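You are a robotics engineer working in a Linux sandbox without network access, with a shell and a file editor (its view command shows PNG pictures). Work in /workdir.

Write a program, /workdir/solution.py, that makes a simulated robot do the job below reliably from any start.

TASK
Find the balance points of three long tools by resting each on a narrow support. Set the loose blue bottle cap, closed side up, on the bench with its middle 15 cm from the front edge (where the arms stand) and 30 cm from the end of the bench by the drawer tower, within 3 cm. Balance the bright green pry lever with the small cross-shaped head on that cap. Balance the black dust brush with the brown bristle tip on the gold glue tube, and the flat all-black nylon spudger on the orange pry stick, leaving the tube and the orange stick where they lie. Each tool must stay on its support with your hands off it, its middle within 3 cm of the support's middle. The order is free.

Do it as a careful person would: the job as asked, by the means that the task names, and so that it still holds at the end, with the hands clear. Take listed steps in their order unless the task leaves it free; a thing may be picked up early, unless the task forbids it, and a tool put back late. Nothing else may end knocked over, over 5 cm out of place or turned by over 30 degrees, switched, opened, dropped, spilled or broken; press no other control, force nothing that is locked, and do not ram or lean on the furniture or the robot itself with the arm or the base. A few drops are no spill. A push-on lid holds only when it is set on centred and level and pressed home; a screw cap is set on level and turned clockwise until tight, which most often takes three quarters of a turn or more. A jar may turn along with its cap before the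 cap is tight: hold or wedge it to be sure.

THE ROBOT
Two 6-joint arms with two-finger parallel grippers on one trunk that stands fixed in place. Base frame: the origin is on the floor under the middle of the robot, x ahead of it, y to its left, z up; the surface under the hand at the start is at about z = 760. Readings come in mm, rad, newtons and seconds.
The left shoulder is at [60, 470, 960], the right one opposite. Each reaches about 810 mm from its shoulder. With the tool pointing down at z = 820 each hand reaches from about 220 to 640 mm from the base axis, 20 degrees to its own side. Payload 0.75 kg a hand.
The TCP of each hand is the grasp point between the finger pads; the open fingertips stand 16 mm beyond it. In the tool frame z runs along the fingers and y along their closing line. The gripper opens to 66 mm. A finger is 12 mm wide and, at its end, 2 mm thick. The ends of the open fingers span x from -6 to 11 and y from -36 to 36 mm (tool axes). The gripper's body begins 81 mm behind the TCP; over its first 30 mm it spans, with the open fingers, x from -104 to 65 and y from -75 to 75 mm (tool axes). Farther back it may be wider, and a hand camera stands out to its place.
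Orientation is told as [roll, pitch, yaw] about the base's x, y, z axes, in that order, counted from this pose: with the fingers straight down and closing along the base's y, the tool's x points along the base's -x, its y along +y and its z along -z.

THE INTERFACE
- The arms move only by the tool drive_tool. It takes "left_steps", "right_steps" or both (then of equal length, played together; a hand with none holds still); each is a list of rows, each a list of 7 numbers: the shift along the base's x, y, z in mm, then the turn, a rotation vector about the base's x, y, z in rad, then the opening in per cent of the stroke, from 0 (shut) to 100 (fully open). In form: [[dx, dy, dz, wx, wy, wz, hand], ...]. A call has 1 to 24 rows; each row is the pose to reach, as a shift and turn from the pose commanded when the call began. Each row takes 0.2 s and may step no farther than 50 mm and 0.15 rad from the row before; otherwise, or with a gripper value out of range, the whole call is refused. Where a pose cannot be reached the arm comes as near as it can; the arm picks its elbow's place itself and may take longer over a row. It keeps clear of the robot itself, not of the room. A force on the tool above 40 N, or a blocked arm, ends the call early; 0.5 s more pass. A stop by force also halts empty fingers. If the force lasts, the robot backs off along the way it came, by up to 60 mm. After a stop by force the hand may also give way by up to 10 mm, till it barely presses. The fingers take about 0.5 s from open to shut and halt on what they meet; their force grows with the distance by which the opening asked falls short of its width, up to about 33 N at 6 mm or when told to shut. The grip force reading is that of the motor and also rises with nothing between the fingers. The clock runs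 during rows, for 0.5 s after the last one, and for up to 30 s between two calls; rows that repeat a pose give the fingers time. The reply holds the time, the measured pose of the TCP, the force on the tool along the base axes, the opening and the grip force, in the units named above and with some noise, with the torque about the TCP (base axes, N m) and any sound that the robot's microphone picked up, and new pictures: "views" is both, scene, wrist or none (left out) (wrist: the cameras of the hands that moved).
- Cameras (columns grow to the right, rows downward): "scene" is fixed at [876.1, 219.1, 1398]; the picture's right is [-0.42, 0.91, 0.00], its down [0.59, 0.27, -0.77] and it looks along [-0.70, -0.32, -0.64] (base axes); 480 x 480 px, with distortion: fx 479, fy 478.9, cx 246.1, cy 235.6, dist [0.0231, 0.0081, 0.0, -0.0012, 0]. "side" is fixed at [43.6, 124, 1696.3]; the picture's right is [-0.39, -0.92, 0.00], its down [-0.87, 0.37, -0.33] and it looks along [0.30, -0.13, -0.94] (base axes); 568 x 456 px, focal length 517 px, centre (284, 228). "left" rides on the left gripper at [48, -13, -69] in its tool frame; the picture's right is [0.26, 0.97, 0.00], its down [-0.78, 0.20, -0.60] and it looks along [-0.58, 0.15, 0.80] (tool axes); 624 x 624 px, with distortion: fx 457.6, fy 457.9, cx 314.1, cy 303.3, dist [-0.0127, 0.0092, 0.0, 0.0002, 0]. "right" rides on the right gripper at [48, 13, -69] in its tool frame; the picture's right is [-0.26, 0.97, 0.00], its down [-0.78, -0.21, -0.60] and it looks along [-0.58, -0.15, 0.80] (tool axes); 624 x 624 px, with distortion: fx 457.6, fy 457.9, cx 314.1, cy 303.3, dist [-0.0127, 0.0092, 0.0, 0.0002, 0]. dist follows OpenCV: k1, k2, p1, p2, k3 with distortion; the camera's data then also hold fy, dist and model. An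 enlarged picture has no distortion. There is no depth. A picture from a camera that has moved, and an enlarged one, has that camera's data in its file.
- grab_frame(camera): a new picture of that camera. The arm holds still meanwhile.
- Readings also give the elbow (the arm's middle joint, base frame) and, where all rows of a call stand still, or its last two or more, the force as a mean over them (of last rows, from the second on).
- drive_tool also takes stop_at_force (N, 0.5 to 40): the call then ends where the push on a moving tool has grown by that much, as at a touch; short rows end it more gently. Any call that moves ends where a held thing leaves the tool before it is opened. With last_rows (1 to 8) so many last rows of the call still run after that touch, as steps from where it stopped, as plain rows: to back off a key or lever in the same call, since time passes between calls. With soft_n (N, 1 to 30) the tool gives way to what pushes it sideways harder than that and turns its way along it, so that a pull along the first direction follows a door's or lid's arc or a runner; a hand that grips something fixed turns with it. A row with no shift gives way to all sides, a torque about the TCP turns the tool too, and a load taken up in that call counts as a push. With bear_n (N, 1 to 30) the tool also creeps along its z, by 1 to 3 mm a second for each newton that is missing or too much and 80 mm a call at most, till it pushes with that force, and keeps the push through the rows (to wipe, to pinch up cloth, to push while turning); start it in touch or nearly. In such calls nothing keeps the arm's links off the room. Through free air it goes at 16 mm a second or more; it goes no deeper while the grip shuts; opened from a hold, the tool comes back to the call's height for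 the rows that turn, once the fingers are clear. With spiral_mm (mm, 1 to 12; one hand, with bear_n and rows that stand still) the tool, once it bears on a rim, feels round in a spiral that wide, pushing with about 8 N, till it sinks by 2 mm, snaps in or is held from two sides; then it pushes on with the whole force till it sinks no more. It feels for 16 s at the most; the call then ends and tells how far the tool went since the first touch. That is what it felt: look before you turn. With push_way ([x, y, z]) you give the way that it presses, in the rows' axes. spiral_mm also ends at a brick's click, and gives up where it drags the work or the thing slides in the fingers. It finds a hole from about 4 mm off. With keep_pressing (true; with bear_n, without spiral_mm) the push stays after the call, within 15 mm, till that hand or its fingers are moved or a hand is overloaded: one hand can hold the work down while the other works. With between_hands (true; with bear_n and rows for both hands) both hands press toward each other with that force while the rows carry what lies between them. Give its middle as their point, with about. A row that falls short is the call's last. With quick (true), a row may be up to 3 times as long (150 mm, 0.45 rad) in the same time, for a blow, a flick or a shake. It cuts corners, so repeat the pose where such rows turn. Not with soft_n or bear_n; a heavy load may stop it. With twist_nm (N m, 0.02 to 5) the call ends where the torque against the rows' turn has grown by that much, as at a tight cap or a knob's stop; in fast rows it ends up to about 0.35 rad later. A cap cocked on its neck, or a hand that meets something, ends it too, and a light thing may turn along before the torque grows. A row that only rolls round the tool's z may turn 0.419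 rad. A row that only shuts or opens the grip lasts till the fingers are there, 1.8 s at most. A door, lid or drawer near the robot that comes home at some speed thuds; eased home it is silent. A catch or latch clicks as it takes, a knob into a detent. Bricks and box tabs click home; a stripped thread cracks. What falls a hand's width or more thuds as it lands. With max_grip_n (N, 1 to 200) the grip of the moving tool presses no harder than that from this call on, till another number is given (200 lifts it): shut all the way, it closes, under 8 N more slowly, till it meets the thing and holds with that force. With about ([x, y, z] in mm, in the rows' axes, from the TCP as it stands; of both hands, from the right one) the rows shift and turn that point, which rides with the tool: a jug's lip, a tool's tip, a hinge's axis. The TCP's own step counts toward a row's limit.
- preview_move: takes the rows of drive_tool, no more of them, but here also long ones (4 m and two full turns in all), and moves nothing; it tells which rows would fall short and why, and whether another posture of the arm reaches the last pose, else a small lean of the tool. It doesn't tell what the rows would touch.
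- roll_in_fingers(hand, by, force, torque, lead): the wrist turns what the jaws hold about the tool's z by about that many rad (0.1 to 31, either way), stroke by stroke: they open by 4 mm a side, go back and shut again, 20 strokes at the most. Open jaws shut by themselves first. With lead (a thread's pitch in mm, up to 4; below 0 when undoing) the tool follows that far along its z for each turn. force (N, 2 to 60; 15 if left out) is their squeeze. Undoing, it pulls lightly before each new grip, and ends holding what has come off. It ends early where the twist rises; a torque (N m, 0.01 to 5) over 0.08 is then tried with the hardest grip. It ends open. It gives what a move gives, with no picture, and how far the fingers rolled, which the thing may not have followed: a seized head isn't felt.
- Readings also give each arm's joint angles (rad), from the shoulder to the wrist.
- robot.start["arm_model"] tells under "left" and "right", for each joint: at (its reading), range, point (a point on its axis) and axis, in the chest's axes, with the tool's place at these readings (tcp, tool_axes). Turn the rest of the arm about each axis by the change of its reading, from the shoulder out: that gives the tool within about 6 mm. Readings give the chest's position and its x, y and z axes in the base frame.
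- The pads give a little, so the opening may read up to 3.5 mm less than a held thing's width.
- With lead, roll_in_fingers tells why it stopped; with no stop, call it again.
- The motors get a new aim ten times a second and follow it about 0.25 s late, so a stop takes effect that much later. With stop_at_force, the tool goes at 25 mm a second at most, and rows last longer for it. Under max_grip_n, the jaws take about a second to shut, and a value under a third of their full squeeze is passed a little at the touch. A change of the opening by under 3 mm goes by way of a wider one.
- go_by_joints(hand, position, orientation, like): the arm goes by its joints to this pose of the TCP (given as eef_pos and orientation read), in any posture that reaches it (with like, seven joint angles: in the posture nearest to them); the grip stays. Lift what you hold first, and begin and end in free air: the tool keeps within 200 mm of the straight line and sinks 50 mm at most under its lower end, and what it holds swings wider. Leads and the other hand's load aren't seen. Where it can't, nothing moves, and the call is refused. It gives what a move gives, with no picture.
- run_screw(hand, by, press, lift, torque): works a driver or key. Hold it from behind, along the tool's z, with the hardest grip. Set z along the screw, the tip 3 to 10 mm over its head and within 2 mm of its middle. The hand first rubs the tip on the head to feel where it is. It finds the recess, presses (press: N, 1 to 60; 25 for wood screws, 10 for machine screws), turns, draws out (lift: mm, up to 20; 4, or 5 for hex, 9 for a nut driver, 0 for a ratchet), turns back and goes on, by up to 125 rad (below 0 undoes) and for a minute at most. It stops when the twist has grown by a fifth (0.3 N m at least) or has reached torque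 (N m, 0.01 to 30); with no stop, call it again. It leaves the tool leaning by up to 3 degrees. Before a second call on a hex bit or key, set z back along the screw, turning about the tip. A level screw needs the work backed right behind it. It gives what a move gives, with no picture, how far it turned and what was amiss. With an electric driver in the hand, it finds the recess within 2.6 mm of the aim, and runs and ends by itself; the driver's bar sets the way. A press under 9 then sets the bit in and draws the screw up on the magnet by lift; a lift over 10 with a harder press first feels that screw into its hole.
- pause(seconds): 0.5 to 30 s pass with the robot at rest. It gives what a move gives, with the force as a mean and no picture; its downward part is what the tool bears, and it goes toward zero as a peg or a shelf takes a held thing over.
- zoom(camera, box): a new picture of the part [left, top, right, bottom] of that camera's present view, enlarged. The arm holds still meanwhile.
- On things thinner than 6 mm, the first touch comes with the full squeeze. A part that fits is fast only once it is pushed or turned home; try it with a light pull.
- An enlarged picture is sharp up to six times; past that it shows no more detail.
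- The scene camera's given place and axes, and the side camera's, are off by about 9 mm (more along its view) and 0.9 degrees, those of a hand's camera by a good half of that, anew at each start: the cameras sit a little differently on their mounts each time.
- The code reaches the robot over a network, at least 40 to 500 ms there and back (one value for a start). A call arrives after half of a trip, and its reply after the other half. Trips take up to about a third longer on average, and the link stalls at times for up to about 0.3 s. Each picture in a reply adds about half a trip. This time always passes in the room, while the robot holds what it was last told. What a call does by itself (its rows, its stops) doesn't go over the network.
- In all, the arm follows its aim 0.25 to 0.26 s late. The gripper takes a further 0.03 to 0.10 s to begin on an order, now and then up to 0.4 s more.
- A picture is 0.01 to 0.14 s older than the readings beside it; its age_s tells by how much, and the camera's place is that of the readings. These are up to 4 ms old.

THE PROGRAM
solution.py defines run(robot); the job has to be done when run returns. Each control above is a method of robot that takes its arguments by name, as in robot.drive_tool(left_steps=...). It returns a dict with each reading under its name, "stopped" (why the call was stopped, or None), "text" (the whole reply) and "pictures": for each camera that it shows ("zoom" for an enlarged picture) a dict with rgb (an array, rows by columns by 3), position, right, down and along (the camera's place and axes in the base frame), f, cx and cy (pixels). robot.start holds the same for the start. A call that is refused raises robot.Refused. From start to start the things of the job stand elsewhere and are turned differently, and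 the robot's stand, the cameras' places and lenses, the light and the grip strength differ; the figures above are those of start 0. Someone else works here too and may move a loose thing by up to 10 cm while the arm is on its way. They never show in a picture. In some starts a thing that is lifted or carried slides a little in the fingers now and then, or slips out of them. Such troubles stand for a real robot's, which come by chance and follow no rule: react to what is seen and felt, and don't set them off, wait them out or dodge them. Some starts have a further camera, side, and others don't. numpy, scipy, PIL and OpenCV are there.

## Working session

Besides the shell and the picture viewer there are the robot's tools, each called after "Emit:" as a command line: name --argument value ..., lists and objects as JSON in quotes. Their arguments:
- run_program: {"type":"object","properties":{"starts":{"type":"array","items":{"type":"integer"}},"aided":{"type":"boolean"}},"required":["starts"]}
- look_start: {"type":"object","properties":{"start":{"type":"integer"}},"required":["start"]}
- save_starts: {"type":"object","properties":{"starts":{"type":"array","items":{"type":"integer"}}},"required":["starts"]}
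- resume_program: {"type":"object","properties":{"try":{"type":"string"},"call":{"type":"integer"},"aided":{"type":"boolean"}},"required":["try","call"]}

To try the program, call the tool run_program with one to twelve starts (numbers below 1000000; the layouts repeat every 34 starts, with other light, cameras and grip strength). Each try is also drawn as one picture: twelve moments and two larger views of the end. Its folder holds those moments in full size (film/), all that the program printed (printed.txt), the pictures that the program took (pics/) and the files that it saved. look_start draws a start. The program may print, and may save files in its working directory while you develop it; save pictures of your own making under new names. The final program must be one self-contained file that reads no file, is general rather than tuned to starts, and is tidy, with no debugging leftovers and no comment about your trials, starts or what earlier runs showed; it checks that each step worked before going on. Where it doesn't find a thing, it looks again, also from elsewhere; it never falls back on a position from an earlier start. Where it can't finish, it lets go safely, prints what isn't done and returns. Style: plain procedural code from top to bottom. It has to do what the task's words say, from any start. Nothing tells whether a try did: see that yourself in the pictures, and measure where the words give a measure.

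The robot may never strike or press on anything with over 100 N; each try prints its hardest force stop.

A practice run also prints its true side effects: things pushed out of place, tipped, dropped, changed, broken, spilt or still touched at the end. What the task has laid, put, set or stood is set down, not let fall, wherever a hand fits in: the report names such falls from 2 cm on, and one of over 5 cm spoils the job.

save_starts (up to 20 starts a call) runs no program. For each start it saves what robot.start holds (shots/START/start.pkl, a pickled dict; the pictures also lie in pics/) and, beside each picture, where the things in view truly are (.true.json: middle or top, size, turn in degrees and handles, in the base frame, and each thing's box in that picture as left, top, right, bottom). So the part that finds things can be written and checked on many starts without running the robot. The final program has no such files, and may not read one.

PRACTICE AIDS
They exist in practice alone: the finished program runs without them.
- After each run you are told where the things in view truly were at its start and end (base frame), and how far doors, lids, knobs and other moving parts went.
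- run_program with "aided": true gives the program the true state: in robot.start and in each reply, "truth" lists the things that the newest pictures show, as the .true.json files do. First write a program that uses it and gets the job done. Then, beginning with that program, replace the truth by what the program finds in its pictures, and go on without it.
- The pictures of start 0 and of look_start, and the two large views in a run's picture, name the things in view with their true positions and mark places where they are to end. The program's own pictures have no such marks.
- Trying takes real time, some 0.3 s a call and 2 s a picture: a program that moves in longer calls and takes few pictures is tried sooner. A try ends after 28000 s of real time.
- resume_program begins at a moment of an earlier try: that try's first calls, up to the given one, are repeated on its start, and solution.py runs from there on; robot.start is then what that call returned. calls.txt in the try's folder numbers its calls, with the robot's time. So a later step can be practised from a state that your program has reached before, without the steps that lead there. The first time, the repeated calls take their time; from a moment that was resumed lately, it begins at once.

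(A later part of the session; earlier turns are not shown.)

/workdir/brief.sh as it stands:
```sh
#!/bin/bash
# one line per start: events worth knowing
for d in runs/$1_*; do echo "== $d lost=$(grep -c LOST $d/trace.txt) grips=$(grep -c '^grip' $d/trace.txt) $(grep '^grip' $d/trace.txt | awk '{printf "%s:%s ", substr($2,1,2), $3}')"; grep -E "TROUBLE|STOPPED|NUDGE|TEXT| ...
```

Emit:
run_program --starts '[104,106,107,108,111,112,113,114,115,116,117,118]'

```text
start 104: the program ran to its end; ended at 351 s after 120 calls; force stops 0; side effects: none; picture: runs/022_start104/film.png
truly, at the start (base frame, mm): bottle cap middle [520.0, -160.0, 768.0], turned -90.0 degrees; repair bench top [460.0, 360.0, 760.0], turned -90.0 degrees; pry lever middle [363.0, -339.0, 762.0], turned -90.0 degrees; dust brush middle [355.0, 42.0, 764.0], turned -90.0 degrees; glue tube middle [441.0, -43.0, 769.0], turned 0.0 degrees; nylon spudger middle [379.0, 72.0, 762.0], turned -90.0 degrees; pry stick middle [386.0, 349.0, 761.0], turned -26.0 degrees; glue cap middle [441.0, -2.0, 769.0], turned 0.0 degrees; screw dish middle [565.0, 125.0, 767.0], turned -90.0 degrees; temperature dial middle [663.0, 22.0, 790.0], turned to 0.0 degrees (shut 0.0, open 120.0); warming plate switch middle [672.0, -15.0, 791.0], turned to -12.0 degrees (shut -12.0, open 12.0)
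truly, at the end (base frame, mm): bottle cap middle [413.0, -148.0, 768.0], turned -97.0 degrees; repair bench top [460.0, 360.0, 760.0], turned -90.0 degrees; pry lever middle [418.0, -148.0, 778.0], turned -94.0 degrees; dust brush middle [438.0, -58.0, 773.0], turned -118.0 degrees; glue tube middle [441.0, -42.0, 769.0], turned 0.0 degrees; nylon spudger middle [381.0, 350.0, 765.0], turned -116.0 degrees; pry stick middle [386.0, 349.0, 761.0], turned -26.0 degrees; water bottle middle [600.0, -403.0, 844.0], turned 111.0 degrees; screen cloth middle [619.0, -277.0, 763.0], its own corners [[546.0, -218.0, 763.0], [561.0, -345.0, 765.0], [689.0, -335.0, 763.0], [673.0, -208.0, 763.0]], 100% lying open
truly, parts that move: temperature dial turns from 0 (shut) to 120 (open) degrees: 0 at the start, 0 to 0 on the way, 0 at the end; warming plate switch turns from -12 (shut) to 12 (open) degrees: -12 at the start, -12 to -12 on the way, -12 at the end; charger switch turns from -12 (shut) to 12 (open) degrees: -12 at the start, -12 to -12 on the way, -12 at the end; battery clip turns from 0 (shut) to 100 (open) degrees: -0 at the start, -0 to -0 on the way, -0 at the end; wallet flap turns from 178 (shut) to 0 (open) degrees: 0 at the start, 0 to 0 on the way, 0 at the end; start key slides from 0 (shut) to 2 (open) mm: -0 at the start, -0 to -0 on the way, -0 at the end; bath lid turns from 0 (shut) to 100 (open) degrees: -0 at the start, -0 to -0 on the way, -0 at the end

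start 106: the program ran to its end; ended at 783 s after 315 calls; force stops 0; side effects: none; picture: runs/022_start106/film.png
truly, at the start (base frame, mm): bottle cap middle [470.0, -210.0, 768.0], turned -90.0 degrees; repair bench top [410.0, 310.0, 760.0], turned -90.0 degrees; pry lever middle [265.0, -381.0, 762.0], turned -90.0 degrees; dust brush middle [444.0, 16.0, 764.0], turned -90.0 degrees; glue tube middle [391.0, -93.0, 769.0], turned 0.0 degrees; nylon spudger middle [277.0, 73.0, 762.0], turned -90.0 degrees; pry stick middle [481.0, 258.0, 761.0], turned -10.0 degrees; glue cap middle [391.0, -52.0, 769.0], turned 0.0 degrees; screw dish middle [515.0, 75.0, 767.0], turned -90.0 degrees; water bottle middle [520.0, -438.0, 844.0], turned 70.0 degrees; charger switch middle [564.0, -216.0, 783.0], turned to -12.0 degrees (shut -12.0, open 12.0); screen cloth middle [569.0, -327.0, 763.0], its own corners [[496.0, -268.0, 763.0], [511.0, -395.0, 765.0], [639.0, -385.0, 763.0], [623.0, -258.0, 763.0]], 100% lying open; temperature dial middle [613.0, -28.0, 790.0], turned to 0.0 degrees (shut 0.0, open 120.0); battery charger middle [640.0, -190.0, 787.0], turned -93.0 degrees; battery clip middle [672.0, -192.0, 813.0], turned to -0.0 degrees (shut 0.0, open 100.0); warming plate switch middle [622.0, -65.0, 791.0], turned to -12.0 degrees (shut -12.0, open 12.0)
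truly, at the end (base frame, mm): bottle cap middle [358.0, -207.0, 768.0], turned -82.0 degrees; repair bench top [410.0, 310.0, 760.0], turned -90.0 degrees; pry lever middle [364.0, -207.0, 778.0], turned -88.0 degrees; dust brush middle [385.0, -109.0, 772.0], turned -117.0 degrees; glue tube middle [391.0, -93.0, 769.0], turned 0.0 degrees; nylon spudger middle [490.0, 257.0, 767.0], turned -100.0 degrees; pry stick middle [481.0, 258.0, 761.0], turned -10.0 degrees; water bottle middle [520.0, -438.0, 844.0], turned 70.0 degrees; screen cloth middle [569.0, -327.0, 763.0], its own corners [[496.0, -268.0, 763.0], [511.0, -395.0, 765.0], [639.0, -385.0, 763.0], [623.0, -258.0, 763.0]], 100% lying open; charger switch middle [564.0, -216.0, 783.0], turned to -12.0 degrees (shut -12.0, open 12.0); glue cap middle [391.0, -52.0, 769.0], turned 0.0 degrees
truly, parts that move: charger switch turns from -12 (shut) to 12 (open) degrees: -12 at the start, -12 to -12 on the way, -12 at the end; temperature dial turns from 0 (shut) to 120 (open) degrees: 0 at the start, 0 to 0 on the way, 0 at the end; battery clip turns from 0 (shut) to 100 (open) degrees: -0 at the start, -0 to -0 on the way, -0 at the end; warming plate switch turns from -12 (shut) to 12 (open) degrees: -12 at the start, -12 to -12 on the way, -12 at the end; minus contact pin slides from 0 (shut) to 1 (open) mm: -0 at the start, -0 to -0 on the way, -0 at the end; wallet flap turns from 178 (shut) to 0 (open) degrees: 0 at the start, 0 to 0 on the way, 0 at the end; start key slides from 0 (shut) to 2 (open) mm: -0 at the start, -0 to -0 on the way, -0 at the end
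not done: the spudger on the pry stick

start 107: the program ran to its end; ended at 369 s after 125 calls; force stops 0; side effects: none; picture: runs/022_start107/film.png
truly, at the start (base frame, mm): bottle cap middle [520.0, -210.0, 768.0], turned -90.0 degrees; repair bench top [460.0, 310.0, 760.0], turned -90.0 degrees; pry lever middle [407.0, -354.0, 762.0], turned -90.0 degrees; dust brush middle [476.0, -2.0, 764.0], turned -90.0 degrees; glue tube middle [441.0, -93.0, 769.0], turned 0.0 degrees; nylon spudger middle [407.0, 218.0, 762.0], turned -90.0 degrees; pry stick middle [474.0, 139.0, 761.0], turned 34.0 degrees; screw dish middle [565.0, 75.0, 767.0], turned -90.0 degrees; glue cap middle [441.0, -52.0, 769.0], turned 0.0 degrees; charger switch middle [614.0, -216.0, 783.0], turned to -12.0 degrees (shut -12.0, open 12.0); temperature dial middle [663.0, -28.0, 790.0], turned to 0.0 degrees (shut 0.0, open 120.0); screen cloth middle [619.0, -327.0, 763.0], its own corners [[546.0, -268.0, 763.0], [561.0, -395.0, 765.0], [689.0, -385.0, 763.0], [673.0, -258.0, 763.0]], 100% lying open; warming plate switch middle [672.0, -65.0, 791.0], turned to -12.0 degrees (shut -12.0, open 12.0); water bottle middle [615.0, -457.0, 844.0], turned -20.0 degrees; battery charger middle [690.0, -190.0, 787.0], turned -93.0 degrees; battery clip middle [722.0, -192.0, 813.0], turned to -0.0 degrees (shut 0.0, open 100.0)
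truly, at the end (base frame, mm): bottle cap middle [411.0, -199.0, 768.0], turned -96.0 degrees; repair bench top [460.0, 310.0, 760.0], turned -90.0 degrees; pry lever middle [415.0, -198.0, 778.0], turned -83.0 degrees; dust brush middle [435.0, -107.0, 773.0], turned -118.0 degrees; glue tube middle [441.0, -93.0, 769.0], turned 0.0 degrees; nylon spudger middle [471.0, 133.0, 765.0], turned -44.0 degrees; pry stick middle [474.0, 139.0, 761.0], turned 34.0 degrees; water bottle middle [615.0, -457.0, 844.0], turned -20.0 degrees; screen cloth middle [619.0, -327.0, 763.0], its own corners [[546.0, -268.0, 763.0], [561.0, -395.0, 765.0], [689.0, -385.0, 763.0], [673.0, -258.0, 763.0]], 100% lying open; charger switch middle [614.0, -216.0, 783.0], turned to -12.0 degrees (shut -12.0, open 12.0); glue cap middle [441.0, -52.0, 769.0], turned 0.0 degrees
truly, parts that move: charger switch turns from -12 (shut) to 12 (open) degrees: -12 at the start, -12 to -12 on the way, -12 at the end; temperature dial turns from 0 (shut) to 120 (open) degrees: 0 at the start, 0 to 0 on the way, 0 at the end; warming plate switch turns from -12 (shut) to 12 (open) degrees: -12 at the start, -12 to -12 on the way, -12 at the end; battery clip turns from 0 (shut) to 100 (open) degrees: -0 at the start, -0 to -0 on the way, -0 at the end; start key slides from 0 (shut) to 2 (open) mm: -0 at the start, -0 to -0 on the way, -0 at the end; minus contact pin slides from 0 (shut) to 1 (open) mm: -0 at the start, -0 to -0 on the way, -0 at the end; bath lid turns from 0 (shut) to 100 (open) degrees: -0 at the start, -0 to -0 on the way, -0 at the end

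start 108: the program ran to its end; ended at 408 s after 120 calls; force stops 0; side effects: none; picture: runs/022_start108/film.png
truly, at the start (base frame, mm): bottle cap middle [520.0, -160.0, 768.0], turned -90.0 degrees; repair bench top [460.0, 360.0, 760.0], turned -90.0 degrees; pry lever middle [406.0, -305.0, 762.0], turned -90.0 degrees; dust brush middle [426.0, 69.0, 764.0], turned -90.0 degrees; glue tube middle [441.0, -43.0, 769.0], turned 0.0 degrees; nylon spudger middle [361.0, 108.0, 762.0], turned -90.0 degrees; pry stick middle [300.0, 207.0, 761.0], turned 122.0 degrees; glue cap middle [441.0, -2.0, 769.0], turned 0.0 degrees; screw dish middle [565.0, 125.0, 767.0], turned -90.0 degrees; charger switch middle [614.0, -166.0, 783.0], turned to -12.0 degrees (shut -12.0, open 12.0); screen cloth middle [619.0, -277.0, 763.0], its own corners [[546.0, -218.0, 763.0], [561.0, -345.0, 765.0], [689.0, -335.0, 763.0], [673.0, -208.0, 763.0]], 100% lying open; water bottle middle [604.0, -408.0, 844.0], turned 4.0 degrees; battery charger middle [690.0, -140.0, 787.0], turned -93.0 degrees; warming plate switch middle [672.0, -15.0, 791.0], turned to -12.0 degrees (shut -12.0, open 12.0); temperature dial middle [663.0, 22.0, 790.0], turned to 0.0 degrees (shut 0.0, open 120.0); battery clip middle [722.0, -142.0, 813.0], turned to -0.0 degrees (shut 0.0, open 100.0)
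truly, at the end (base frame, mm): bottle cap middle [411.0, -150.0, 768.0], turned -83.0 degrees; repair bench top [460.0, 360.0, 760.0], turned -90.0 degrees; pry lever middle [416.0, -151.0, 778.0], turned -97.0 degrees; dust brush middle [436.0, -57.0, 773.0], turned -120.0 degrees; glue tube middle [441.0, -42.0, 769.0], turned 0.0 degrees; nylon spudger middle [296.0, 212.0, 765.0], turned -148.0 degrees; pry stick middle [300.0, 207.0, 761.0], turned 122.0 degrees; water bottle middle [604.0, -408.0, 844.0], turned 4.0 degrees; screen cloth middle [619.0, -277.0, 763.0], its own corners [[546.0, -218.0, 763.0], [561.0, -345.0, 765.0], [689.0, -335.0, 763.0], [673.0, -208.0, 763.0]], 100% lying open
truly, parts that move: charger switch turns from -12 (shut) to 12 (open) degrees: -12 at the start, -12 to -12 on the way, -12 at the end; warming plate switch turns from -12 (shut) to 12 (open) degrees: -12 at the start, -12 to -12 on the way, -12 at the end; temperature dial turns from 0 (shut) to 120 (open) degrees: 0 at the start, 0 to 0 on the way, 0 at the end; battery clip turns from 0 (shut) to 100 (open) degrees: -0 at the start, -0 to -0 on the way, -0 at the end; start key slides from 0 (shut) to 2 (open) mm: -0 at the start, -0 to -0 on the way, -0 at the end; bath lid turns from 0 (shut) to 100 (open) degrees: -0 at the start, -0 to -0 on the way, -0 at the end

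start 111: the program ran to its end; ended at 406 s after 132 calls; force stops 0; side effects: none; picture: runs/022_start111/film.png
truly, at the start (base frame, mm): bottle cap middle [520.0, -160.0, 768.0], turned -90.0 degrees; repair bench top [460.0, 360.0, 760.0], turned -90.0 degrees; pry lever middle [365.0, -272.0, 762.0], turned -90.0 degrees; dust brush middle [374.0, 46.0, 764.0], turned -90.0 degrees; glue tube middle [441.0, -43.0, 769.0], turned 0.0 degrees; nylon spudger middle [393.0, 105.0, 762.0], turned -90.0 degrees; pry stick middle [490.0, 278.0, 761.0], turned -71.0 degrees; glue cap middle [441.0, -2.0, 769.0], turned 0.0 degrees; screw dish middle [565.0, 125.0, 767.0], turned -90.0 degrees; charger switch middle [614.0, -166.0, 783.0], turned to -12.0 degrees (shut -12.0, open 12.0); screen cloth middle [619.0, -277.0, 763.0], its own corners [[546.0, -218.0, 763.0], [561.0, -345.0, 765.0], [689.0, -335.0, 763.0], [673.0, -208.0, 763.0]], 100% lying open; water bottle middle [606.0, -406.0, 844.0], turned 174.0 degrees; battery charger middle [690.0, -140.0, 787.0], turned -93.0 degrees; temperature dial middle [663.0, 22.0, 790.0], turned to 0.0 degrees (shut 0.0, open 120.0); battery clip middle [722.0, -142.0, 813.0], turned to -0.0 degrees (shut 0.0, open 100.0); warming plate switch middle [672.0, -15.0, 791.0], turned to -12.0 degrees (shut -12.0, open 12.0)
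truly, at the end (base frame, mm): bottle cap middle [408.0, -155.0, 768.0], turned -83.0 degrees; repair bench top [460.0, 360.0, 760.0], turned -90.0 degrees; pry lever middle [412.0, -155.0, 778.0], turned -84.0 degrees; dust brush middle [436.0, -56.0, 773.0], turned -119.0 degrees; glue tube middle [442.0, -42.0, 769.0], turned 0.0 degrees; nylon spudger middle [488.0, 282.0, 765.0], turned -161.0 degrees; pry stick middle [490.0, 278.0, 761.0], turned -71.0 degrees; water bottle middle [606.0, -406.0, 844.0], turned 174.0 degrees; screen cloth middle [619.0, -277.0, 763.0], its own corners [[546.0, -218.0, 763.0], [561.0, -345.0, 765.0], [689.0, -335.0, 763.0], [673.0, -208.0, 763.0]], 100% lying open
truly, parts that move: charger switch turns from -12 (shut) to 12 (open) degrees: -12 at the start, -12 to -12 on the way, -12 at the end; temperature dial turns from 0 (shut) to 120 (open) degrees: 0 at the start, 0 to 0 on the way, 0 at the end; battery clip turns from 0 (shut) to 100 (open) degrees: -0 at the start, -0 to -0 on the way, -0 at the end; warming plate switch turns from -12 (shut) to 12 (open) degrees: -12 at the start, -12 to -12 on the way, -12 at the end; wallet flap turns from 178 (shut) to 0 (open) degrees: 0 at the start, 0 to 0 on the way, 0 at the end; start key slides from 0 (shut) to 2 (open) mm: -0 at the start, -0 to -0 on the way, -0 at the end

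start 112: the program ran to its end; ended at 340 s after 125 calls; force stops 0; side effects: none; picture: runs/022_start112/film.png
truly, at the start (base frame, mm): bottle cap middle [470.0, -210.0, 768.0], turned -90.0 degrees; repair bench top [410.0, 310.0, 760.0], turned -90.0 degrees; pry lever middle [436.0, -293.0, 762.0], turned -90.0 degrees; dust brush middle [334.0, 55.0, 764.0], turned -90.0 degrees; glue tube middle [391.0, -93.0, 769.0], turned 0.0 degrees; nylon spudger middle [295.0, 142.0, 762.0], turned -90.0 degrees; pry stick middle [433.0, 154.0, 761.0], turned -40.0 degrees; water bottle middle [532.0, -452.0, 844.0], turned -25.0 degrees; screen cloth middle [569.0, -327.0, 763.0], its own corners [[496.0, -268.0, 763.0], [511.0, -395.0, 765.0], [639.0, -385.0, 763.0], [623.0, -258.0, 763.0]], 100% lying open; charger switch middle [564.0, -216.0, 783.0], turned to -12.0 degrees (shut -12.0, open 12.0); glue cap middle [391.0, -52.0, 769.0], turned 0.0 degrees; battery clip middle [672.0, -192.0, 813.0], turned to -0.0 degrees (shut 0.0, open 100.0); battery charger middle [640.0, -190.0, 787.0], turned -93.0 degrees; screw dish middle [515.0, 75.0, 767.0], turned -90.0 degrees; bath lid middle [767.0, -385.0, 877.0], turned to -0.0 degrees (shut 0.0, open 100.0); start key middle [709.0, -421.0, 787.0], slid to -0.0 (shut 0.0, open 2.0)
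truly, at the end (base frame, mm): bottle cap middle [361.0, -196.0, 768.0], turned -91.0 degrees; repair bench top [410.0, 310.0, 760.0], turned -90.0 degrees; pry lever middle [366.0, -195.0, 778.0], turned -83.0 degrees; dust brush middle [386.0, -107.0, 773.0], turned -119.0 degrees; glue tube middle [392.0, -93.0, 769.0], turned 0.0 degrees; nylon spudger middle [428.0, 158.0, 765.0], turned -130.0 degrees; pry stick middle [433.0, 154.0, 761.0], turned -40.0 degrees; water bottle middle [532.0, -452.0, 844.0], turned -25.0 degrees; screen cloth middle [569.0, -327.0, 763.0], its own corners [[496.0, -268.0, 763.0], [511.0, -395.0, 765.0], [639.0, -385.0, 763.0], [623.0, -258.0, 763.0]], 100% lying open; charger switch middle [564.0, -216.0, 783.0], turned to -12.0 degrees (shut -12.0, open 12.0); glue cap middle [392.0, -52.0, 769.0], turned 0.0 degrees
truly, parts that move: charger switch turns from -12 (shut) to 12 (open) degrees: -12 at the start, -12 to -12 on the way, -12 at the end; battery clip turns from 0 (shut) to 100 (open) degrees: -0 at the start, -0 to -0 on the way, -0 at the end; bath lid turns from 0 (shut) to 100 (open) degrees: -0 at the start, -0 to -0 on the way, -0 at the end; start key slides from 0 (shut) to 2 (open) mm: -0 at the start, -0 to -0 on the way, -0 at the end; temperature dial turns from 0 (shut) to 120 (open) degrees: 0 at the start, 0 to 0 on the way, 0 at the end; warming plate switch turns from -12 (shut) to 12 (open) degrees: -12 at the start, -12 to -12 on the way, -12 at the end; wallet flap turns from 178 (shut) to 0 (open) degrees: 0 at the start, 0 to 0 on the way, 0 at the end; minus contact pin slides from 0 (shut) to 1 (open) mm: -0 at the start, -0 to -0 on the way, -0 at the end

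start 113: the program ran to its end; ended at 361 s after 129 calls; force stops 0; side effects: none; picture: runs/022_start113/film.png
truly, at the start (base frame, mm): bottle cap middle [470.0, -210.0, 768.0], turned -90.0 degrees; repair bench top [410.0, 310.0, 760.0], turned -90.0 degrees; pry lever middle [247.0, -333.0, 762.0], turned -90.0 degrees; dust brush middle [339.0, 107.0, 764.0], turned -90.0 degrees; glue tube middle [391.0, -93.0, 769.0], turned 0.0 degrees; nylon spudger middle [363.0, 68.0, 762.0], turned -90.0 degrees; pry stick middle [398.0, 297.0, 761.0], turned 103.0 degrees; charger switch middle [564.0, -216.0, 783.0], turned to -12.0 degrees (shut -12.0, open 12.0); glue cap middle [391.0, -52.0, 769.0], turned 0.0 degrees; screen cloth middle [569.0, -327.0, 763.0], its own corners [[496.0, -268.0, 763.0], [511.0, -395.0, 765.0], [639.0, -385.0, 763.0], [623.0, -258.0, 763.0]], 100% lying open; battery charger middle [640.0, -190.0, 787.0], turned -93.0 degrees; screw dish middle [515.0, 75.0, 767.0], turned -90.0 degrees; water bottle middle [522.0, -458.0, 844.0], turned -113.0 degrees; battery clip middle [672.0, -192.0, 813.0], turned to -0.0 degrees (shut 0.0, open 100.0); warming plate switch middle [622.0, -65.0, 791.0], turned to -12.0 degrees (shut -12.0, open 12.0); temperature dial middle [613.0, -28.0, 790.0], turned to 0.0 degrees (shut 0.0, open 120.0)
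truly, at the end (base frame, mm): bottle cap middle [361.0, -199.0, 768.0], turned -83.0 degrees; repair bench top [410.0, 310.0, 760.0], turned -90.0 degrees; pry lever middle [366.0, -199.0, 778.0], turned -87.0 degrees; dust brush middle [385.0, -109.0, 772.0], turned -117.0 degrees; glue tube middle [391.0, -93.0, 769.0], turned 0.0 degrees; nylon spudger middle [394.0, 303.0, 765.0], turned -156.0 degrees; pry stick middle [398.0, 297.0, 761.0], turned 103.0 degrees; water bottle middle [522.0, -458.0, 844.0], turned -113.0 degrees; screen cloth middle [569.0, -327.0, 763.0], its own corners [[496.0, -268.0, 763.0], [511.0, -395.0, 765.0], [639.0, -385.0, 763.0], [623.0, -258.0, 763.0]], 100% lying open; charger switch middle [564.0, -216.0, 783.0], turned to -12.0 degrees (shut -12.0, open 12.0); glue cap middle [391.0, -52.0, 769.0], turned 0.0 degrees
truly, parts that move: charger switch turns from -12 (shut) to 12 (open) degrees: -12 at the start, -12 to -12 on the way, -12 at the end; battery clip turns from 0 (shut) to 100 (open) degrees: -0 at the start, -0 to -0 on the way, -0 at the end; warming plate switch turns from -12 (shut) to 12 (open) degrees: -12 at the start, -12 to -12 on the way, -12 at the end; temperature dial turns from 0 (shut) to 120 (open) degrees: 0 at the start, 0 to 0 on the way, 0 at the end; wallet flap turns from 178 (shut) to 0 (open) degrees: 0 at the start, 0 to 0 on the way, 0 at the end; start key slides from 0 (shut) to 2 (open) mm: -0 at the start, -0 to -0 on the way, -0 at the end

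start 114: the program ran to its end; ended at 482 s after 169 calls; force stops 0; side effects: none; picture: runs/022_start114/film.png
truly, at the start (base frame, mm): bottle cap middle [470.0, -210.0, 768.0], turned -90.0 degrees; repair bench top [410.0, 310.0, 760.0], turned -90.0 degrees; pry lever middle [332.0, -333.0, 762.0], turned -90.0 degrees; dust brush middle [324.0, 1.0, 764.0], turned -90.0 degrees; glue tube middle [391.0, -93.0, 769.0], turned 0.0 degrees; nylon spudger middle [349.0, 37.0, 762.0], turned -90.0 degrees; pry stick middle [271.0, 211.0, 761.0], turned -126.0 degrees; glue cap middle [391.0, -52.0, 769.0], turned 0.0 degrees; screw dish middle [515.0, 75.0, 767.0], turned -90.0 degrees; charger switch middle [564.0, -216.0, 783.0], turned to -12.0 degrees (shut -12.0, open 12.0); water bottle middle [551.0, -452.0, 844.0], turned -137.0 degrees; screen cloth middle [569.0, -327.0, 763.0], its own corners [[496.0, -268.0, 763.0], [511.0, -395.0, 765.0], [639.0, -385.0, 763.0], [623.0, -258.0, 763.0]], 100% lying open; temperature dial middle [613.0, -28.0, 790.0], turned to 0.0 degrees (shut 0.0, open 120.0); battery charger middle [640.0, -190.0, 787.0], turned -93.0 degrees; battery clip middle [672.0, -192.0, 813.0], turned to -0.0 degrees (shut 0.0, open 100.0); warming plate switch middle [622.0, -65.0, 791.0], turned to -12.0 degrees (shut -12.0, open 12.0)
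truly, at the end (base frame, mm): bottle cap middle [366.0, -193.0, 768.0], turned -90.0 degrees; repair bench top [410.0, 310.0, 760.0], turned -90.0 degrees; pry lever middle [371.0, -194.0, 778.0], turned -93.0 degrees; dust brush middle [385.0, -107.0, 773.0], turned -118.0 degrees; glue tube middle [391.0, -93.0, 769.0], turned 0.0 degrees; nylon spudger middle [269.0, 208.0, 765.0], turned -35.0 degrees; pry stick middle [271.0, 211.0, 761.0], turned -126.0 degrees; water bottle middle [551.0, -452.0, 844.0], turned -137.0 degrees; screen cloth middle [569.0, -327.0, 763.0], its own corners [[496.0, -268.0, 763.0], [511.0, -395.0, 765.0], [639.0, -385.0, 763.0], [623.0, -258.0, 763.0]], 100% lying open; charger switch middle [564.0, -216.0, 783.0], turned to -12.0 degrees (shut -12.0, open 12.0); glue cap middle [391.0, -52.0, 769.0], turned 0.0 degrees
truly, parts that move: charger switch turns from -12 (shut) to 12 (open) degrees: -12 at the start, -12 to -12 on the way, -12 at the end; temperature dial turns from 0 (shut) to 120 (open) degrees: 0 at the start, 0 to 0 on the way, 0 at the end; battery clip turns from 0 (shut) to 100 (open) degrees: -0 at the start, -0 to -0 on the way, -0 at the end; warming plate switch turns from -12 (shut) to 12 (open) degrees: -12 at the start, -12 to -12 on the way, -12 at the end; minus contact pin slides from 0 (shut) to 1 (open) mm: -0 at the start, -0 to -0 on the way, -0 at the end; plus contact pin slides from 0 (shut) to 1 (open) mm: -0 at the start, -0 to -0 on the way, -0 at the end; start key slides from 0 (shut) to 2 (open) mm: -0 at the start, -0 to -0 on the way, -0 at the end
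brush: the jaws missed the brush
brush: the jaws missed the brush
brush: the jaws missed the brush

start 115: the program ran to its end; ended at 933 s after 332 calls; force stops 0; side effects: none; picture: runs/022_start115/film.png
truly, at the start (base frame, mm): bottle cap middle [470.0, -210.0, 768.0], turned -90.0 degrees; repair bench top [410.0, 310.0, 760.0], turned -90.0 degrees; pry lever middle [435.0, -253.0, 762.0], turned -90.0 degrees; dust brush middle [356.0, 78.0, 764.0], turned -90.0 degrees; glue tube middle [391.0, -93.0, 769.0], turned 0.0 degrees; nylon spudger middle [281.0, 212.0, 762.0], turned -90.0 degrees; pry stick middle [446.0, 184.0, 761.0], turned -143.0 degrees; glue cap middle [391.0, -52.0, 769.0], turned 0.0 degrees; charger switch middle [564.0, -216.0, 783.0], turned to -12.0 degrees (shut -12.0, open 12.0); screw dish middle [515.0, 75.0, 767.0], turned -90.0 degrees; screen cloth middle [569.0, -327.0, 763.0], its own corners [[496.0, -268.0, 763.0], [511.0, -395.0, 765.0], [639.0, -385.0, 763.0], [623.0, -258.0, 763.0]], 100% lying open; battery charger middle [640.0, -190.0, 787.0], turned -93.0 degrees; warming plate switch middle [622.0, -65.0, 791.0], turned to -12.0 degrees (shut -12.0, open 12.0); battery clip middle [672.0, -192.0, 813.0], turned to -0.0 degrees (shut 0.0, open 100.0); temperature dial middle [613.0, -28.0, 790.0], turned to 0.0 degrees (shut 0.0, open 120.0); water bottle middle [561.0, -454.0, 844.0], turned 146.0 degrees
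truly, at the end (base frame, mm): bottle cap middle [358.0, -202.0, 768.0], turned -90.0 degrees; repair bench top [410.0, 310.0, 760.0], turned -90.0 degrees; pry lever middle [364.0, -203.0, 778.0], turned -97.0 degrees; dust brush middle [386.0, -107.0, 773.0], turned -118.0 degrees; glue tube middle [392.0, -92.0, 769.0], turned 0.0 degrees; nylon spudger middle [483.0, 215.0, 767.0], turned -53.0 degrees; pry stick middle [445.0, 185.0, 761.0], turned -142.0 degrees; water bottle middle [561.0, -454.0, 844.0], turned 146.0 degrees; screen cloth middle [569.0, -327.0, 763.0], its own corners [[496.0, -268.0, 763.0], [511.0, -395.0, 765.0], [639.0, -385.0, 763.0], [623.0, -258.0, 763.0]], 100% lying open; charger switch middle [564.0, -216.0, 783.0], turned to -12.0 degrees (shut -12.0, open 12.0); glue cap middle [392.0, -51.0, 769.0], turned 0.0 degrees
truly, parts that move: charger switch turns from -12 (shut) to 12 (open) degrees: -12 at the start, -12 to -12 on the way, -12 at the end; warming plate switch turns from -12 (shut) to 12 (open) degrees: -12 at the start, -12 to -12 on the way, -12 at the end; battery clip turns from 0 (shut) to 100 (open) degrees: -0 at the start, -0 to -0 on the way, -0 at the end; temperature dial turns from 0 (shut) to 120 (open) degrees: 0 at the start, 0 to 0 on the way, 0 at the end; wallet flap turns from 178 (shut) to 0 (open) degrees: 0 at the start, 0 to 0 on the way, 0 at the end; start key slides from 0 (shut) to 2 (open) mm: -0 at the start, -0 to -0 on the way, -0 at the end; minus contact pin slides from 0 (shut) to 1 (open) mm: -0 at the start, -0 to -0 on the way, -0 at the end; plus contact pin slides from 0 (shut) to 1 (open) mm: -0 at the start, -0 to -0 on the way, -0 at the end
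not done: the spudger on the pry stick

start 116: the program ran to its end; ended at 347 s after 119 calls; force stops 0; side effects: none; picture: runs/022_start116/film.png
truly, at the start (base frame, mm): bottle cap middle [520.0, -210.0, 768.0], turned -90.0 degrees; repair bench top [460.0, 310.0, 760.0], turned -90.0 degrees; pry lever middle [471.0, -255.0, 762.0], turned -90.0 degrees; dust brush middle [477.0, -16.0, 764.0], turned -90.0 degrees; glue tube middle [441.0, -93.0, 769.0], turned 0.0 degrees; nylon spudger middle [358.0, 198.0, 762.0], turned -90.0 degrees; pry stick middle [381.0, 282.0, 761.0], turned -156.0 degrees; glue cap middle [441.0, -52.0, 769.0], turned 0.0 degrees; screw dish middle [565.0, 75.0, 767.0], turned -90.0 degrees; charger switch middle [614.0, -216.0, 783.0], turned to -12.0 degrees (shut -12.0, open 12.0); screen cloth middle [619.0, -327.0, 763.0], its own corners [[546.0, -268.0, 763.0], [561.0, -395.0, 765.0], [689.0, -385.0, 763.0], [673.0, -258.0, 763.0]], 100% lying open; water bottle middle [577.0, -452.0, 844.0], turned -49.0 degrees; battery charger middle [690.0, -190.0, 787.0], turned -93.0 degrees; battery clip middle [722.0, -192.0, 813.0], turned to -0.0 degrees (shut 0.0, open 100.0); warming plate switch middle [672.0, -65.0, 791.0], turned to -12.0 degrees (shut -12.0, open 12.0); temperature dial middle [663.0, -28.0, 790.0], turned to 0.0 degrees (shut 0.0, open 120.0)
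truly, at the end (base frame, mm): bottle cap middle [412.0, -194.0, 768.0], turned -80.0 degrees; repair bench top [460.0, 310.0, 760.0], turned -90.0 degrees; pry lever middle [420.0, -192.0, 778.0], turned -85.0 degrees; dust brush middle [435.0, -108.0, 773.0], turned -116.0 degrees; glue tube middle [441.0, -93.0, 769.0], turned 0.0 degrees; nylon spudger middle [375.0, 279.0, 765.0], turned -67.0 degrees; pry stick middle [381.0, 282.0, 761.0], turned -156.0 degrees; water bottle middle [577.0, -452.0, 844.0], turned -49.0 degrees; screen cloth middle [619.0, -327.0, 763.0], its own corners [[546.0, -268.0, 763.0], [561.0, -395.0, 765.0], [689.0, -385.0, 763.0], [673.0, -258.0, 763.0]], 100% lying open; charger switch middle [614.0, -216.0, 783.0], turned to -12.0 degrees (shut -12.0, open 12.0); glue cap middle [441.0, -52.0, 769.0], turned 0.0 degrees
truly, parts that move: charger switch turns from -12 (shut) to 12 (open) degrees: -12 at the start, -12 to -12 on the way, -12 at the end; battery clip turns from 0 (shut) to 100 (open) degrees: -0 at the start, -0 to -0 on the way, -0 at the end; warming plate switch turns from -12 (shut) to 12 (open) degrees: -12 at the start, -12 to -12 on the way, -12 at the end; temperature dial turns from 0 (shut) to 120 (open) degrees: 0 at the start, 0 to 0 on the way, 0 at the end; wallet flap turns from 178 (shut) to 0 (open) degrees: 0 at the start, 0 to 0 on the way, 0 at the end; start key slides from 0 (shut) to 2 (open) mm: -0 at the start, -0 to -0 on the way, -0 at the end

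start 117: the program ran to its end; ended at 386 s after 127 calls; force stops 0; side effects: none; picture: runs/022_start117/film.png
truly, at the start (base frame, mm): bottle cap middle [520.0, -160.0, 768.0], turned -90.0 degrees; repair bench top [460.0, 360.0, 760.0], turned -90.0 degrees; pry lever middle [386.0, -362.0, 762.0], turned -90.0 degrees; dust brush middle [399.0, 46.0, 764.0], turned -90.0 degrees; glue tube middle [441.0, -43.0, 769.0], turned 0.0 degrees; nylon spudger middle [339.0, 110.0, 762.0], turned -90.0 degrees; pry stick middle [423.0, 175.0, 761.0], turned -78.0 degrees; glue cap middle [441.0, -2.0, 769.0], turned 0.0 degrees; screw dish middle [565.0, 125.0, 767.0], turned -90.0 degrees; charger switch middle [614.0, -166.0, 783.0], turned to -12.0 degrees (shut -12.0, open 12.0); water bottle middle [579.0, -403.0, 844.0], turned -129.0 degrees; temperature dial middle [663.0, 22.0, 790.0], turned to 0.0 degrees (shut 0.0, open 120.0); screen cloth middle [619.0, -277.0, 763.0], its own corners [[546.0, -218.0, 763.0], [561.0, -345.0, 765.0], [689.0, -335.0, 763.0], [673.0, -208.0, 763.0]], 100% lying open; warming plate switch middle [672.0, -15.0, 791.0], turned to -12.0 degrees (shut -12.0, open 12.0); battery charger middle [690.0, -140.0, 787.0], turned -93.0 degrees; battery clip middle [722.0, -142.0, 813.0], turned to -0.0 degrees (shut 0.0, open 100.0)
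truly, at the end (base frame, mm): bottle cap middle [414.0, -150.0, 768.0], turned -84.0 degrees; repair bench top [460.0, 360.0, 760.0], turned -90.0 degrees; pry lever middle [419.0, -149.0, 778.0], turned -97.0 degrees; dust brush middle [435.0, -56.0, 773.0], turned -118.0 degrees; glue tube middle [441.0, -43.0, 769.0], turned 0.0 degrees; nylon spudger middle [422.0, 181.0, 765.0], turned -168.0 degrees; pry stick middle [423.0, 175.0, 761.0], turned -78.0 degrees; water bottle middle [579.0, -403.0, 844.0], turned -129.0 degrees; screen cloth middle [619.0, -277.0, 763.0], its own corners [[546.0, -218.0, 763.0], [561.0, -345.0, 765.0], [689.0, -335.0, 763.0], [673.0, -208.0, 763.0]], 100% lying open
truly, parts that move: charger switch turns from -12 (shut) to 12 (open) degrees: -12 at the start, -12 to -12 on the way, -12 at the end; temperature dial turns from 0 (shut) to 120 (open) degrees: 0 at the start, 0 to 0 on the way, 0 at the end; warming plate switch turns from -12 (shut) to 12 (open) degrees: -12 at the start, -12 to -12 on the way, -12 at the end; battery clip turns from 0 (shut) to 100 (open) degrees: -0 at the start, -0 to -0 on the way, -0 at the end; start key slides from 0 (shut) to 2 (open) mm: -0 at the start, -0 to -0 on the way, -0 at the end

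start 118: the program ran to its end; ended at 377 s after 129 calls; force stops 0; side effects: none; picture: runs/022_start118/film.png
truly, at the start (base frame, mm): bottle cap middle [520.0, -160.0, 768.0], turned -90.0 degrees; repair bench top [460.0, 360.0, 760.0], turned -90.0 degrees; pry lever middle [401.0, -298.0, 762.0], turned -90.0 degrees; dust brush middle [342.0, 40.0, 764.0], turned -90.0 degrees; glue tube middle [441.0, -43.0, 769.0], turned 0.0 degrees; nylon spudger middle [356.0, 127.0, 762.0], turned -90.0 degrees; pry stick middle [473.0, 202.0, 761.0], turned -37.0 degrees; glue cap middle [441.0, -2.0, 769.0], turned 0.0 degrees; water bottle middle [603.0, -407.0, 844.0], turned -54.0 degrees; charger switch middle [614.0, -166.0, 783.0], turned to -12.0 degrees (shut -12.0, open 12.0); screen cloth middle [619.0, -277.0, 763.0], its own corners [[546.0, -218.0, 763.0], [561.0, -345.0, 765.0], [689.0, -335.0, 763.0], [673.0, -208.0, 763.0]], 100% lying open; screw dish middle [565.0, 125.0, 767.0], turned -90.0 degrees; battery charger middle [690.0, -140.0, 787.0], turned -93.0 degrees; battery clip middle [722.0, -142.0, 813.0], turned to -0.0 degrees (shut 0.0, open 100.0); temperature dial middle [663.0, 22.0, 790.0], turned to 0.0 degrees (shut 0.0, open 120.0); warming plate switch middle [672.0, -15.0, 791.0], turned to -12.0 degrees (shut -12.0, open 12.0)
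truly, at the end (base frame, mm): bottle cap middle [413.0, -151.0, 768.0], turned -96.0 degrees; repair bench top [460.0, 360.0, 760.0], turned -90.0 degrees; pry lever middle [417.0, -149.0, 778.0], turned -83.0 degrees; dust brush middle [436.0, -56.0, 773.0], turned -119.0 degrees; glue tube middle [442.0, -42.0, 769.0], turned 0.0 degrees; nylon spudger middle [468.0, 205.0, 765.0], turned -127.0 degrees; pry stick middle [473.0, 202.0, 761.0], turned -37.0 degrees; water bottle middle [603.0, -407.0, 844.0], turned -54.0 degrees; screen cloth middle [619.0, -277.0, 763.0], its own corners [[546.0, -218.0, 763.0], [561.0, -345.0, 765.0], [689.0, -335.0, 763.0], [673.0, -208.0, 763.0]], 100% lying open
truly, parts that move: charger switch turns from -12 (shut) to 12 (open) degrees: -12 at the start, -12 to -12 on the way, -12 at the end; battery clip turns from 0 (shut) to 100 (open) degrees: -0 at the start, -0 to -0 on the way, -0 at the end; temperature dial turns from 0 (shut) to 120 (open) degrees: 0 at the start, 0 to 0 on the way, 0 at the end; warming plate switch turns from -12 (shut) to 12 (open) degrees: -12 at the start, -12 to -12 on the way, -12 at the end; wallet flap turns from 178 (shut) to 0 (open) degrees: 0 at the start, 0 to 0 on the way, 0 at the end; start key slides from 0 (shut) to 2 (open) mm: -0 at the start, -0 to -0 on the way, -0 at the end; minus contact pin slides from 0 (shut) to 1 (open) mm: -0 at the start, -0 to -0 on the way, -0 at the end; bath lid turns from 0 (shut) to 100 (open) degrees: -0 at the start, -0 to -0 on the way, -0 at the end
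```

```bash
cd /workdir && ./brief.sh 022 | cut -c1-260; grep -vE "^ see" runs/022_start106/trace.txt | grep -iE "spudger|stick" | head -50 | cut -c1-200
```

```text
== runs/022_start104 lost=0 grips=5 br:6.0 br:6.6 sp:6.0 ca:30.9 le:6.3 
brush apart 19.5 lift 9.6 tilt -0.9 gap -11.7;spudger apart 6.6 lift 3.0 tilt -0.0 gap -4.5;lever apart 11.9 lift 15.7 tilt -0.6 gap -15.2;
== runs/022_start106 lost=0 grips=16 br:5.6 br:6.6 sp:5.6 sp:5.6 sp:5.6 sp:5.6 ca:30.4 le:6.3 sp:5.2 sp:5.6 sp:5.6 sp:5.6 sp:5.6 sp:5.6 sp:5.6 sp:5.6 
      1 NUDGE spudger 0.0
      1 NUDGE spudger -5.0
      1 NUDGE spudger -10.0
      1 NUDGE spudger -15.0
      1 NUDGE spudger -12.5
      1 NUDGE spudger -10.0
      1 NUDGE spudger -11.25
      1 NUDGE spudger -10.625
      1 NUDGE spudger -10.9375
      1 NUDGE spudger -11.25
      1 NUDGE spudger -11.09375
      1 NUDGE spudger -11.171875
spudger apart 13.7 lift 3.0 tilt -4.6 gap -4.5;spudger apart 12.2 lift 3.0 tilt 4.5 gap -4.8;lever apart 11.4 lift 16.0 tilt -0.5 gap -15.5;
== runs/022_start107 lost=0 grips=5 br:6.0 br:6.4 sp:6.4 ca:31.2 le:6.0 
brush apart 19.0 lift 9.6 tilt -1.0 gap -11.7;spudger apart 7.4 lift 3.0 tilt -0.0 gap -5.0;lever apart 10.8 lift 15.9 tilt -0.8 gap -15.4;
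== runs/022_start108 lost=0 grips=5 br:5.5 br:6.3 sp:5.9 ca:30.3 le:6.3 
brush apart 18.9 lift 9.6 tilt -1.3 gap -12.1;spudger apart 8.0 lift 3.0 tilt 0.0 gap -4.6;lever apart 11.2 lift 15.6 tilt -0.8 gap -15.3;
== runs/022_start111 lost=0 grips=5 br:6.1 br:6.3 sp:6.3 ca:30.4 le:6.1 
brush apart 18.8 lift 9.6 tilt -1.0 gap -11.8;spudger apart 5.1 lift 2.7 tilt -0.3 gap -5.2;lever apart 11.0 lift 16.0 tilt -0.8 gap -15.5;
== runs/022_start112 lost=0 grips=5 br:5.9 br:6.9 sp:5.9 ca:30.4 le:6.3 
brush apart 17.7 lift 9.6 tilt -1.1 gap -11.7;spudger apart 7.2 lift 3.0 tilt -0.9 gap -5.3;lever apart 11.2 lift 15.5 tilt -0.9 gap -15.6;
== runs/022_start113 lost=0 grips=5 br:6.1 br:7.0 sp:5.5 ca:30.4 le:6.1 
brush apart 20.0 lift 9.6 tilt -0.4 gap -10.9;spudger apart 8.0 lift 3.0 tilt -0.2 gap -4.7;lever apart 10.2 lift 16.0 tilt -0.8 gap -15.3;
== runs/022_start114 lost=0 grips=8 br:0.0 br:0.0 br:0.6 br:7.0 br:6.8 sp:6.0 ca:31.0 le:6.2 
      1 STOPPED 84.7 stopped in row 2 (right hand): the held thing left the tool; the commanded pose is now the measured one
      3 TROUBLE the jaws missed the brush
brush apart 18.3 lift 9.6 tilt -1.4 gap -11.4;spudger apart 5.5 lift 3.0 tilt -0.1 gap -4.9;lever apart 11.3 lift 15.6 tilt -1.0 gap -15.5;
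== runs/022_start115 lost=0 grips=16 br:6.5 br:6.8 sp:6.2 sp:6.2 sp:6.2 sp:5.9 ca:31.0 le:6.2 sp:5.9 sp:5.9 sp:5.9 sp:5.9 sp:5.9 sp:5.6 sp:5.6 sp:5.6 
      1 NUDGE spudger 0.0
      1 NUDGE spudger -5.0
      1 NUDGE spudger -10.0
      1 NUDGE spudger -15.0
      1 NUDGE spudger -20.0
      1 NUDGE spudger -25.0
      1 NUDGE spudger -30.0
      1 NUDGE spudger -35.0
      1 NUDGE spudger -40.0
      1 NUDGE spudger -45.0
      1 NUDGE spudger -50.0
      1 NUDGE spudger -55.0
spudger apart 46.4 lift 3.0 tilt 2.4 gap -5.1;spudger apart 49.9 lift 3.0 tilt 2.5 gap -4.3;lever apart 11.9 lift 15.8 tilt -1.3 gap -15.7;
== runs/022_start116 lost=0 grips=5 br:5.9 br:7.0 sp:6.2 ca:30.5 le:5.9 
brush apart 19.7 lift 9.6 tilt -0.4 gap -11.5;spudger apart 7.6 lift 3.0 tilt 0.0 gap -5.0;lever apart 12.1 lift 15.2 tilt -1.0 gap -15.2;
== runs/022_start117 lost=0 grips=5 br:6.5 br:6.3 sp:6.1 ca:30.7 le:6.3 
brush apart 18.1 lift 9.6 tilt -1.0 gap -11.8;spudger apart 7.7 lift 3.0 tilt -0.3 gap -4.9;lever apart 11.4 lift 15.6 tilt -0.8 gap -14.4;
== runs/022_start118 lost=0 grips=5 br:5.9 br:6.2 sp:5.4 ca:31.1 le:6.5 
brush apart 18.2 lift 9.6 tilt -1.2 gap -11.6;spudger apart 6.9 lift 3.0 tilt -0.1 gap -5.1;lever apart 11.4 lift 15.7 tilt -0.9 gap -15.0;
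rough stick 0.38 ([488.7, 259.3, 761.5], 79.9)
rough spudger 0.22 ([280.7, 72.4, 762.0], 0.0)
close spudger 0.31 ([282.5, 71.9, 3.0], 0.1, 'tilt', -0.3)
close stick 0.57 ([488.7, 259.3, 1.5], 79.9, 'tilt', 0.0)
balanced? spudger apart 278.1 lift 0.0 tilt 0.0 gap 167.6
plan spudger 0.18 left [265.1, 72.0, 760.0] [0. 0. 0.] hold [-23.0, -0.0, -2.0] end [488.7, 259.3, 765.0] [-0.18  0.    0.  ]
plan spudger 0.18 left [265.1, 72.0, 760.0] [0. 0. 0.] hold [-23.0, -0.0, -2.0] end [488.7, 259.3, 765.0] [-0.18  0.    0.  ]
  still spudger 0.47 [0.0, 0.1, 0.0] shown 0.53
  still spudger 0.42 [-0.0, 0.1, 0.0] shown 0.39
grip spudger 5.6 [265.9, 70.5, 761.6]
  still stick 0.49 [-0.0, -1.6, 0.0] shown 0.26
release spudger off [0.7, -0.4, 1.1] slope 0.2 hand [-0.18 -0.   -0.  ]
close spudger 0.56 ([484.8, 259.6, 6.7], -10.4, 'tilt', 3.7)
close stick 0.39 ([488.6, 259.2, 1.5], 79.9, 'tilt', 0.0)
balanced? spudger apart 6.5 lift 3.0 tilt 3.7 gap -5.2
NUDGE spudger 0.0
plan spudger 0.18 left [462.3, 263.8, 763.6] [-0.18 -0.05  0.  ] hold [-23.0, -0.0, -2.0] end [488.6, 259.2, 765.0] [-0.18  0.    0.  ]
plan spudger 0.18 left [462.3, 263.8, 763.6] [-0.18 -0.05  0.  ] hold [-23.0, -0.0, -2.0] end [488.6, 259.2, 765.0] [-0.18  0.    0.  ]
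  still spudger 0.71 [-0.0, -0.1, 0.0] shown 0.52
  still spudger 0.72 [-0.0, -0.1, 0.0] shown 0.38
grip spudger 5.6 [462.4, 263.9, 762.4]
  still stick 0.62 [-0.0, -1.4, 0.0] shown 0.14
release spudger off [0.7, -0.2, 1.7] slope 0.2 hand [-0.17  0.   -0.  ]
close spudger 0.57 ([489.8, 258.8, 7.0], -9.6, 'tilt', 4.1)
close stick 0.41 ([488.6, 259.3, 1.5], 80.0, 'tilt', 0.0)
balanced? spudger apart 5.7 lift 3.0 tilt 4.1 gap -5.4
NUDGE spudger -5.0
plan spudger 0.18 left [462.4, 263.5, 763.5] [-0.17 -0.06  0.  ] hold [-23.0, 0.0, -2.0] end [488.6, 259.3, 765.0] [-0.17  0.    0.  ]
plan spudger 0.18 left [462.4, 263.5, 763.5] [-0.17 -0.06  0.  ] hold [-23.0, 0.0, -2.0] end [488.6, 259.3, 765.0] [-0.17  0.    0.  ]
  still spudger 0.70 [0.0, -0.1, -0.0] shown 0.51
  still spudger 0.70 [0.0, -0.0, -0.0] shown 0.39
grip spudger 5.6 [462.5, 263.2, 761.8]
  still stick 0.00 [-0.0, 1.3, 0.0] shown 0.09
release spudger off [1.3, -0.3, 2.0] slope 0.4 hand [-0.17 -0.    0.  ]
close spudger 0.57 ([495.2, 258.1, 7.4], -9.6, 'tilt', 4.2)
close stick 0.42 ([488.6, 259.2, 1.5], 79.8, 'tilt', 0.0)
balanced? spudger apart 8.9 lift 3.0 tilt 4.2 gap -4.9
NUDGE spudger -10.0
plan spudger 0.18 left [462.8, 263.6, 763.5] [-0.17 -0.06  0.  ] hold [-23.0, -0.0, -2.0] end [488.6, 259.2, 765.0] [-0.18  0.    0.  ]
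plan spudger 0.18 left [462.8, 263.6, 763.5] [-0.17 -0.06  0.  ] hold [-23.0, -0.0, -2.0] end [488.6, 259.2, 765.0] [-0.18  0.    0.  ]
  still spudger 0.70 [-0.0, -0.1, 0.0] shown 0.52
  still spudger 0.65 [0.0, 0.0, -0.0] shown 0.39
grip spudger 5.6 [463.5, 263.7, 762.6]
  still stick 0.63 [0.0, -1.3, 0.0] shown 0.11
release spudger off [1.0, -0.6, 1.1] slope 0.2 hand [-0.18  0.   -0.  ]
close spudger 0.56 ([499.2, 256.9, 7.5], -10.0, 'tilt', 3.6)
close stick 0.40 ([488.7, 259.4, 1.5], 79.8, 'tilt', 0.0)
balanced? spudger apart 12.4 lift 3.0 tilt 3.6 gap -5.1
NUDGE spudger -15.0
close spudger 0.55 ([499.3, 256.9, 7.6], -10.0, 'tilt', 3.3)
```

```bash
cd /workdir && grep -vE "^ see|still" runs/022_start115/trace.txt | grep -iE "spudger|stick" | grep -v "^plan" | head -40 | cut -c1-160; grep -nE "^ see|close spudger" runs/022_start115/trace.txt | grep -B1 "close spudger" | grep see | awk '{print $3}' | tr '\n' ' '; echo;  grep -nE "^ see|close spudger" runs/022_start106/trace.txt | grep -B1 "close spudger" | grep see | awk '{print $3}' | tr '\n' ' '
```

```text
rough stick 0.59 ([450.8, 184.1, 761.5], 127.2)
rough spudger 0.71 ([283.8, 212.0, 762.0], 0.1)
close spudger 0.68 ([284.8, 212.2, 2.9], 0.1, 'tilt', 0.2)
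close stick 0.62 ([450.3, 184.3, 1.5], 127.3, 'tilt', 0.0)
balanced? spudger apart 167.0 lift 0.0 tilt 0.0 gap 52.4
grip spudger 6.2 [320.2, 212.3, 761.4]
release spudger off [0.7, -0.4, 0.8] slope 0.1 hand [ 0.65  0.   -0.01]
close spudger 0.65 ([446.7, 180.9, 5.7], 37.6, 'tilt', 2.8)
close stick 0.44 ([450.1, 184.2, 1.5], 126.8, 'tilt', 0.0)
balanced? spudger apart 6.3 lift 3.0 tilt 2.8 gap -4.4
NUDGE spudger 0.0
grip spudger 6.2 [469.6, 200.3, 761.1]
release spudger off [0.5, -0.8, 1.8] slope 0.0 hand [ 0.65  0.01 -0.  ]
close spudger 0.65 ([451.2, 184.0, 5.8], 37.6, 'tilt', 2.7)
close stick 0.46 ([450.0, 184.2, 1.5], 126.9, 'tilt', 0.0)
balanced? spudger apart 4.4 lift 3.0 tilt 2.7 gap -5.0
NUDGE spudger -5.0
grip spudger 6.2 [471.0, 199.3, 763.6]
release spudger off [0.1, -0.2, 1.9] slope 0.1 hand [ 0.64 -0.   -0.  ]
close spudger 0.65 ([454.3, 187.2, 5.6], 37.0, 'tilt', 2.7)
close stick 0.46 ([450.2, 184.2, 1.5], 127.0, 'tilt', 0.0)
balanced? spudger apart 6.5 lift 3.0 tilt 2.7 gap -4.2
NUDGE spudger -10.0
grip spudger 5.9 [470.0, 199.0, 762.7]
release spudger off [0.6, -0.7, 1.4] slope 0.0 hand [ 0.65  0.   -0.01]
close spudger 0.66 ([459.1, 190.2, 5.7], 37.1, 'tilt', 2.8)
close stick 0.46 ([450.1, 184.2, 1.5], 127.0, 'tilt', 0.0)
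balanced? spudger apart 11.6 lift 3.0 tilt 2.8 gap -5.1
NUDGE spudger -15.0
close spudger 0.65 ([458.8, 189.9, 6.0], 37.0, 'tilt', 2.9)
close stick 0.46 ([450.2, 183.9, 1.5], 126.9, 'tilt', 0.0)
balanced? spudger apart 11.4 lift 3.0 tilt 2.9 gap -4.7
grip spudger 5.9 [470.8, 198.5, 762.8]
release spudger off [0.5, -0.8, 1.8] slope 0.2 hand [ 0.65 -0.   -0.  ]
close spudger 0.66 ([464.0, 193.6, 5.9], 37.0, 'tilt', 3.1)
close stick 0.46 ([450.3, 184.0, 1.5], 127.0, 'tilt', 0.0)
balanced? spudger apart 17.3 lift 3.0 tilt 3.1 gap -4.8
NUDGE spudger -20.0
grip spudger 5.9 [473.4, 199.0, 764.3]
release spudger off [0.5, -0.8, 0.9] slope 0.2 hand [ 0.65  0.01 -0.  ]
32 47 58 69 81 112 125 136 148 159 167 178 189 203 216 
31 46 57 68 79 109 120 131 142 153 161 172 183 194 205 
```

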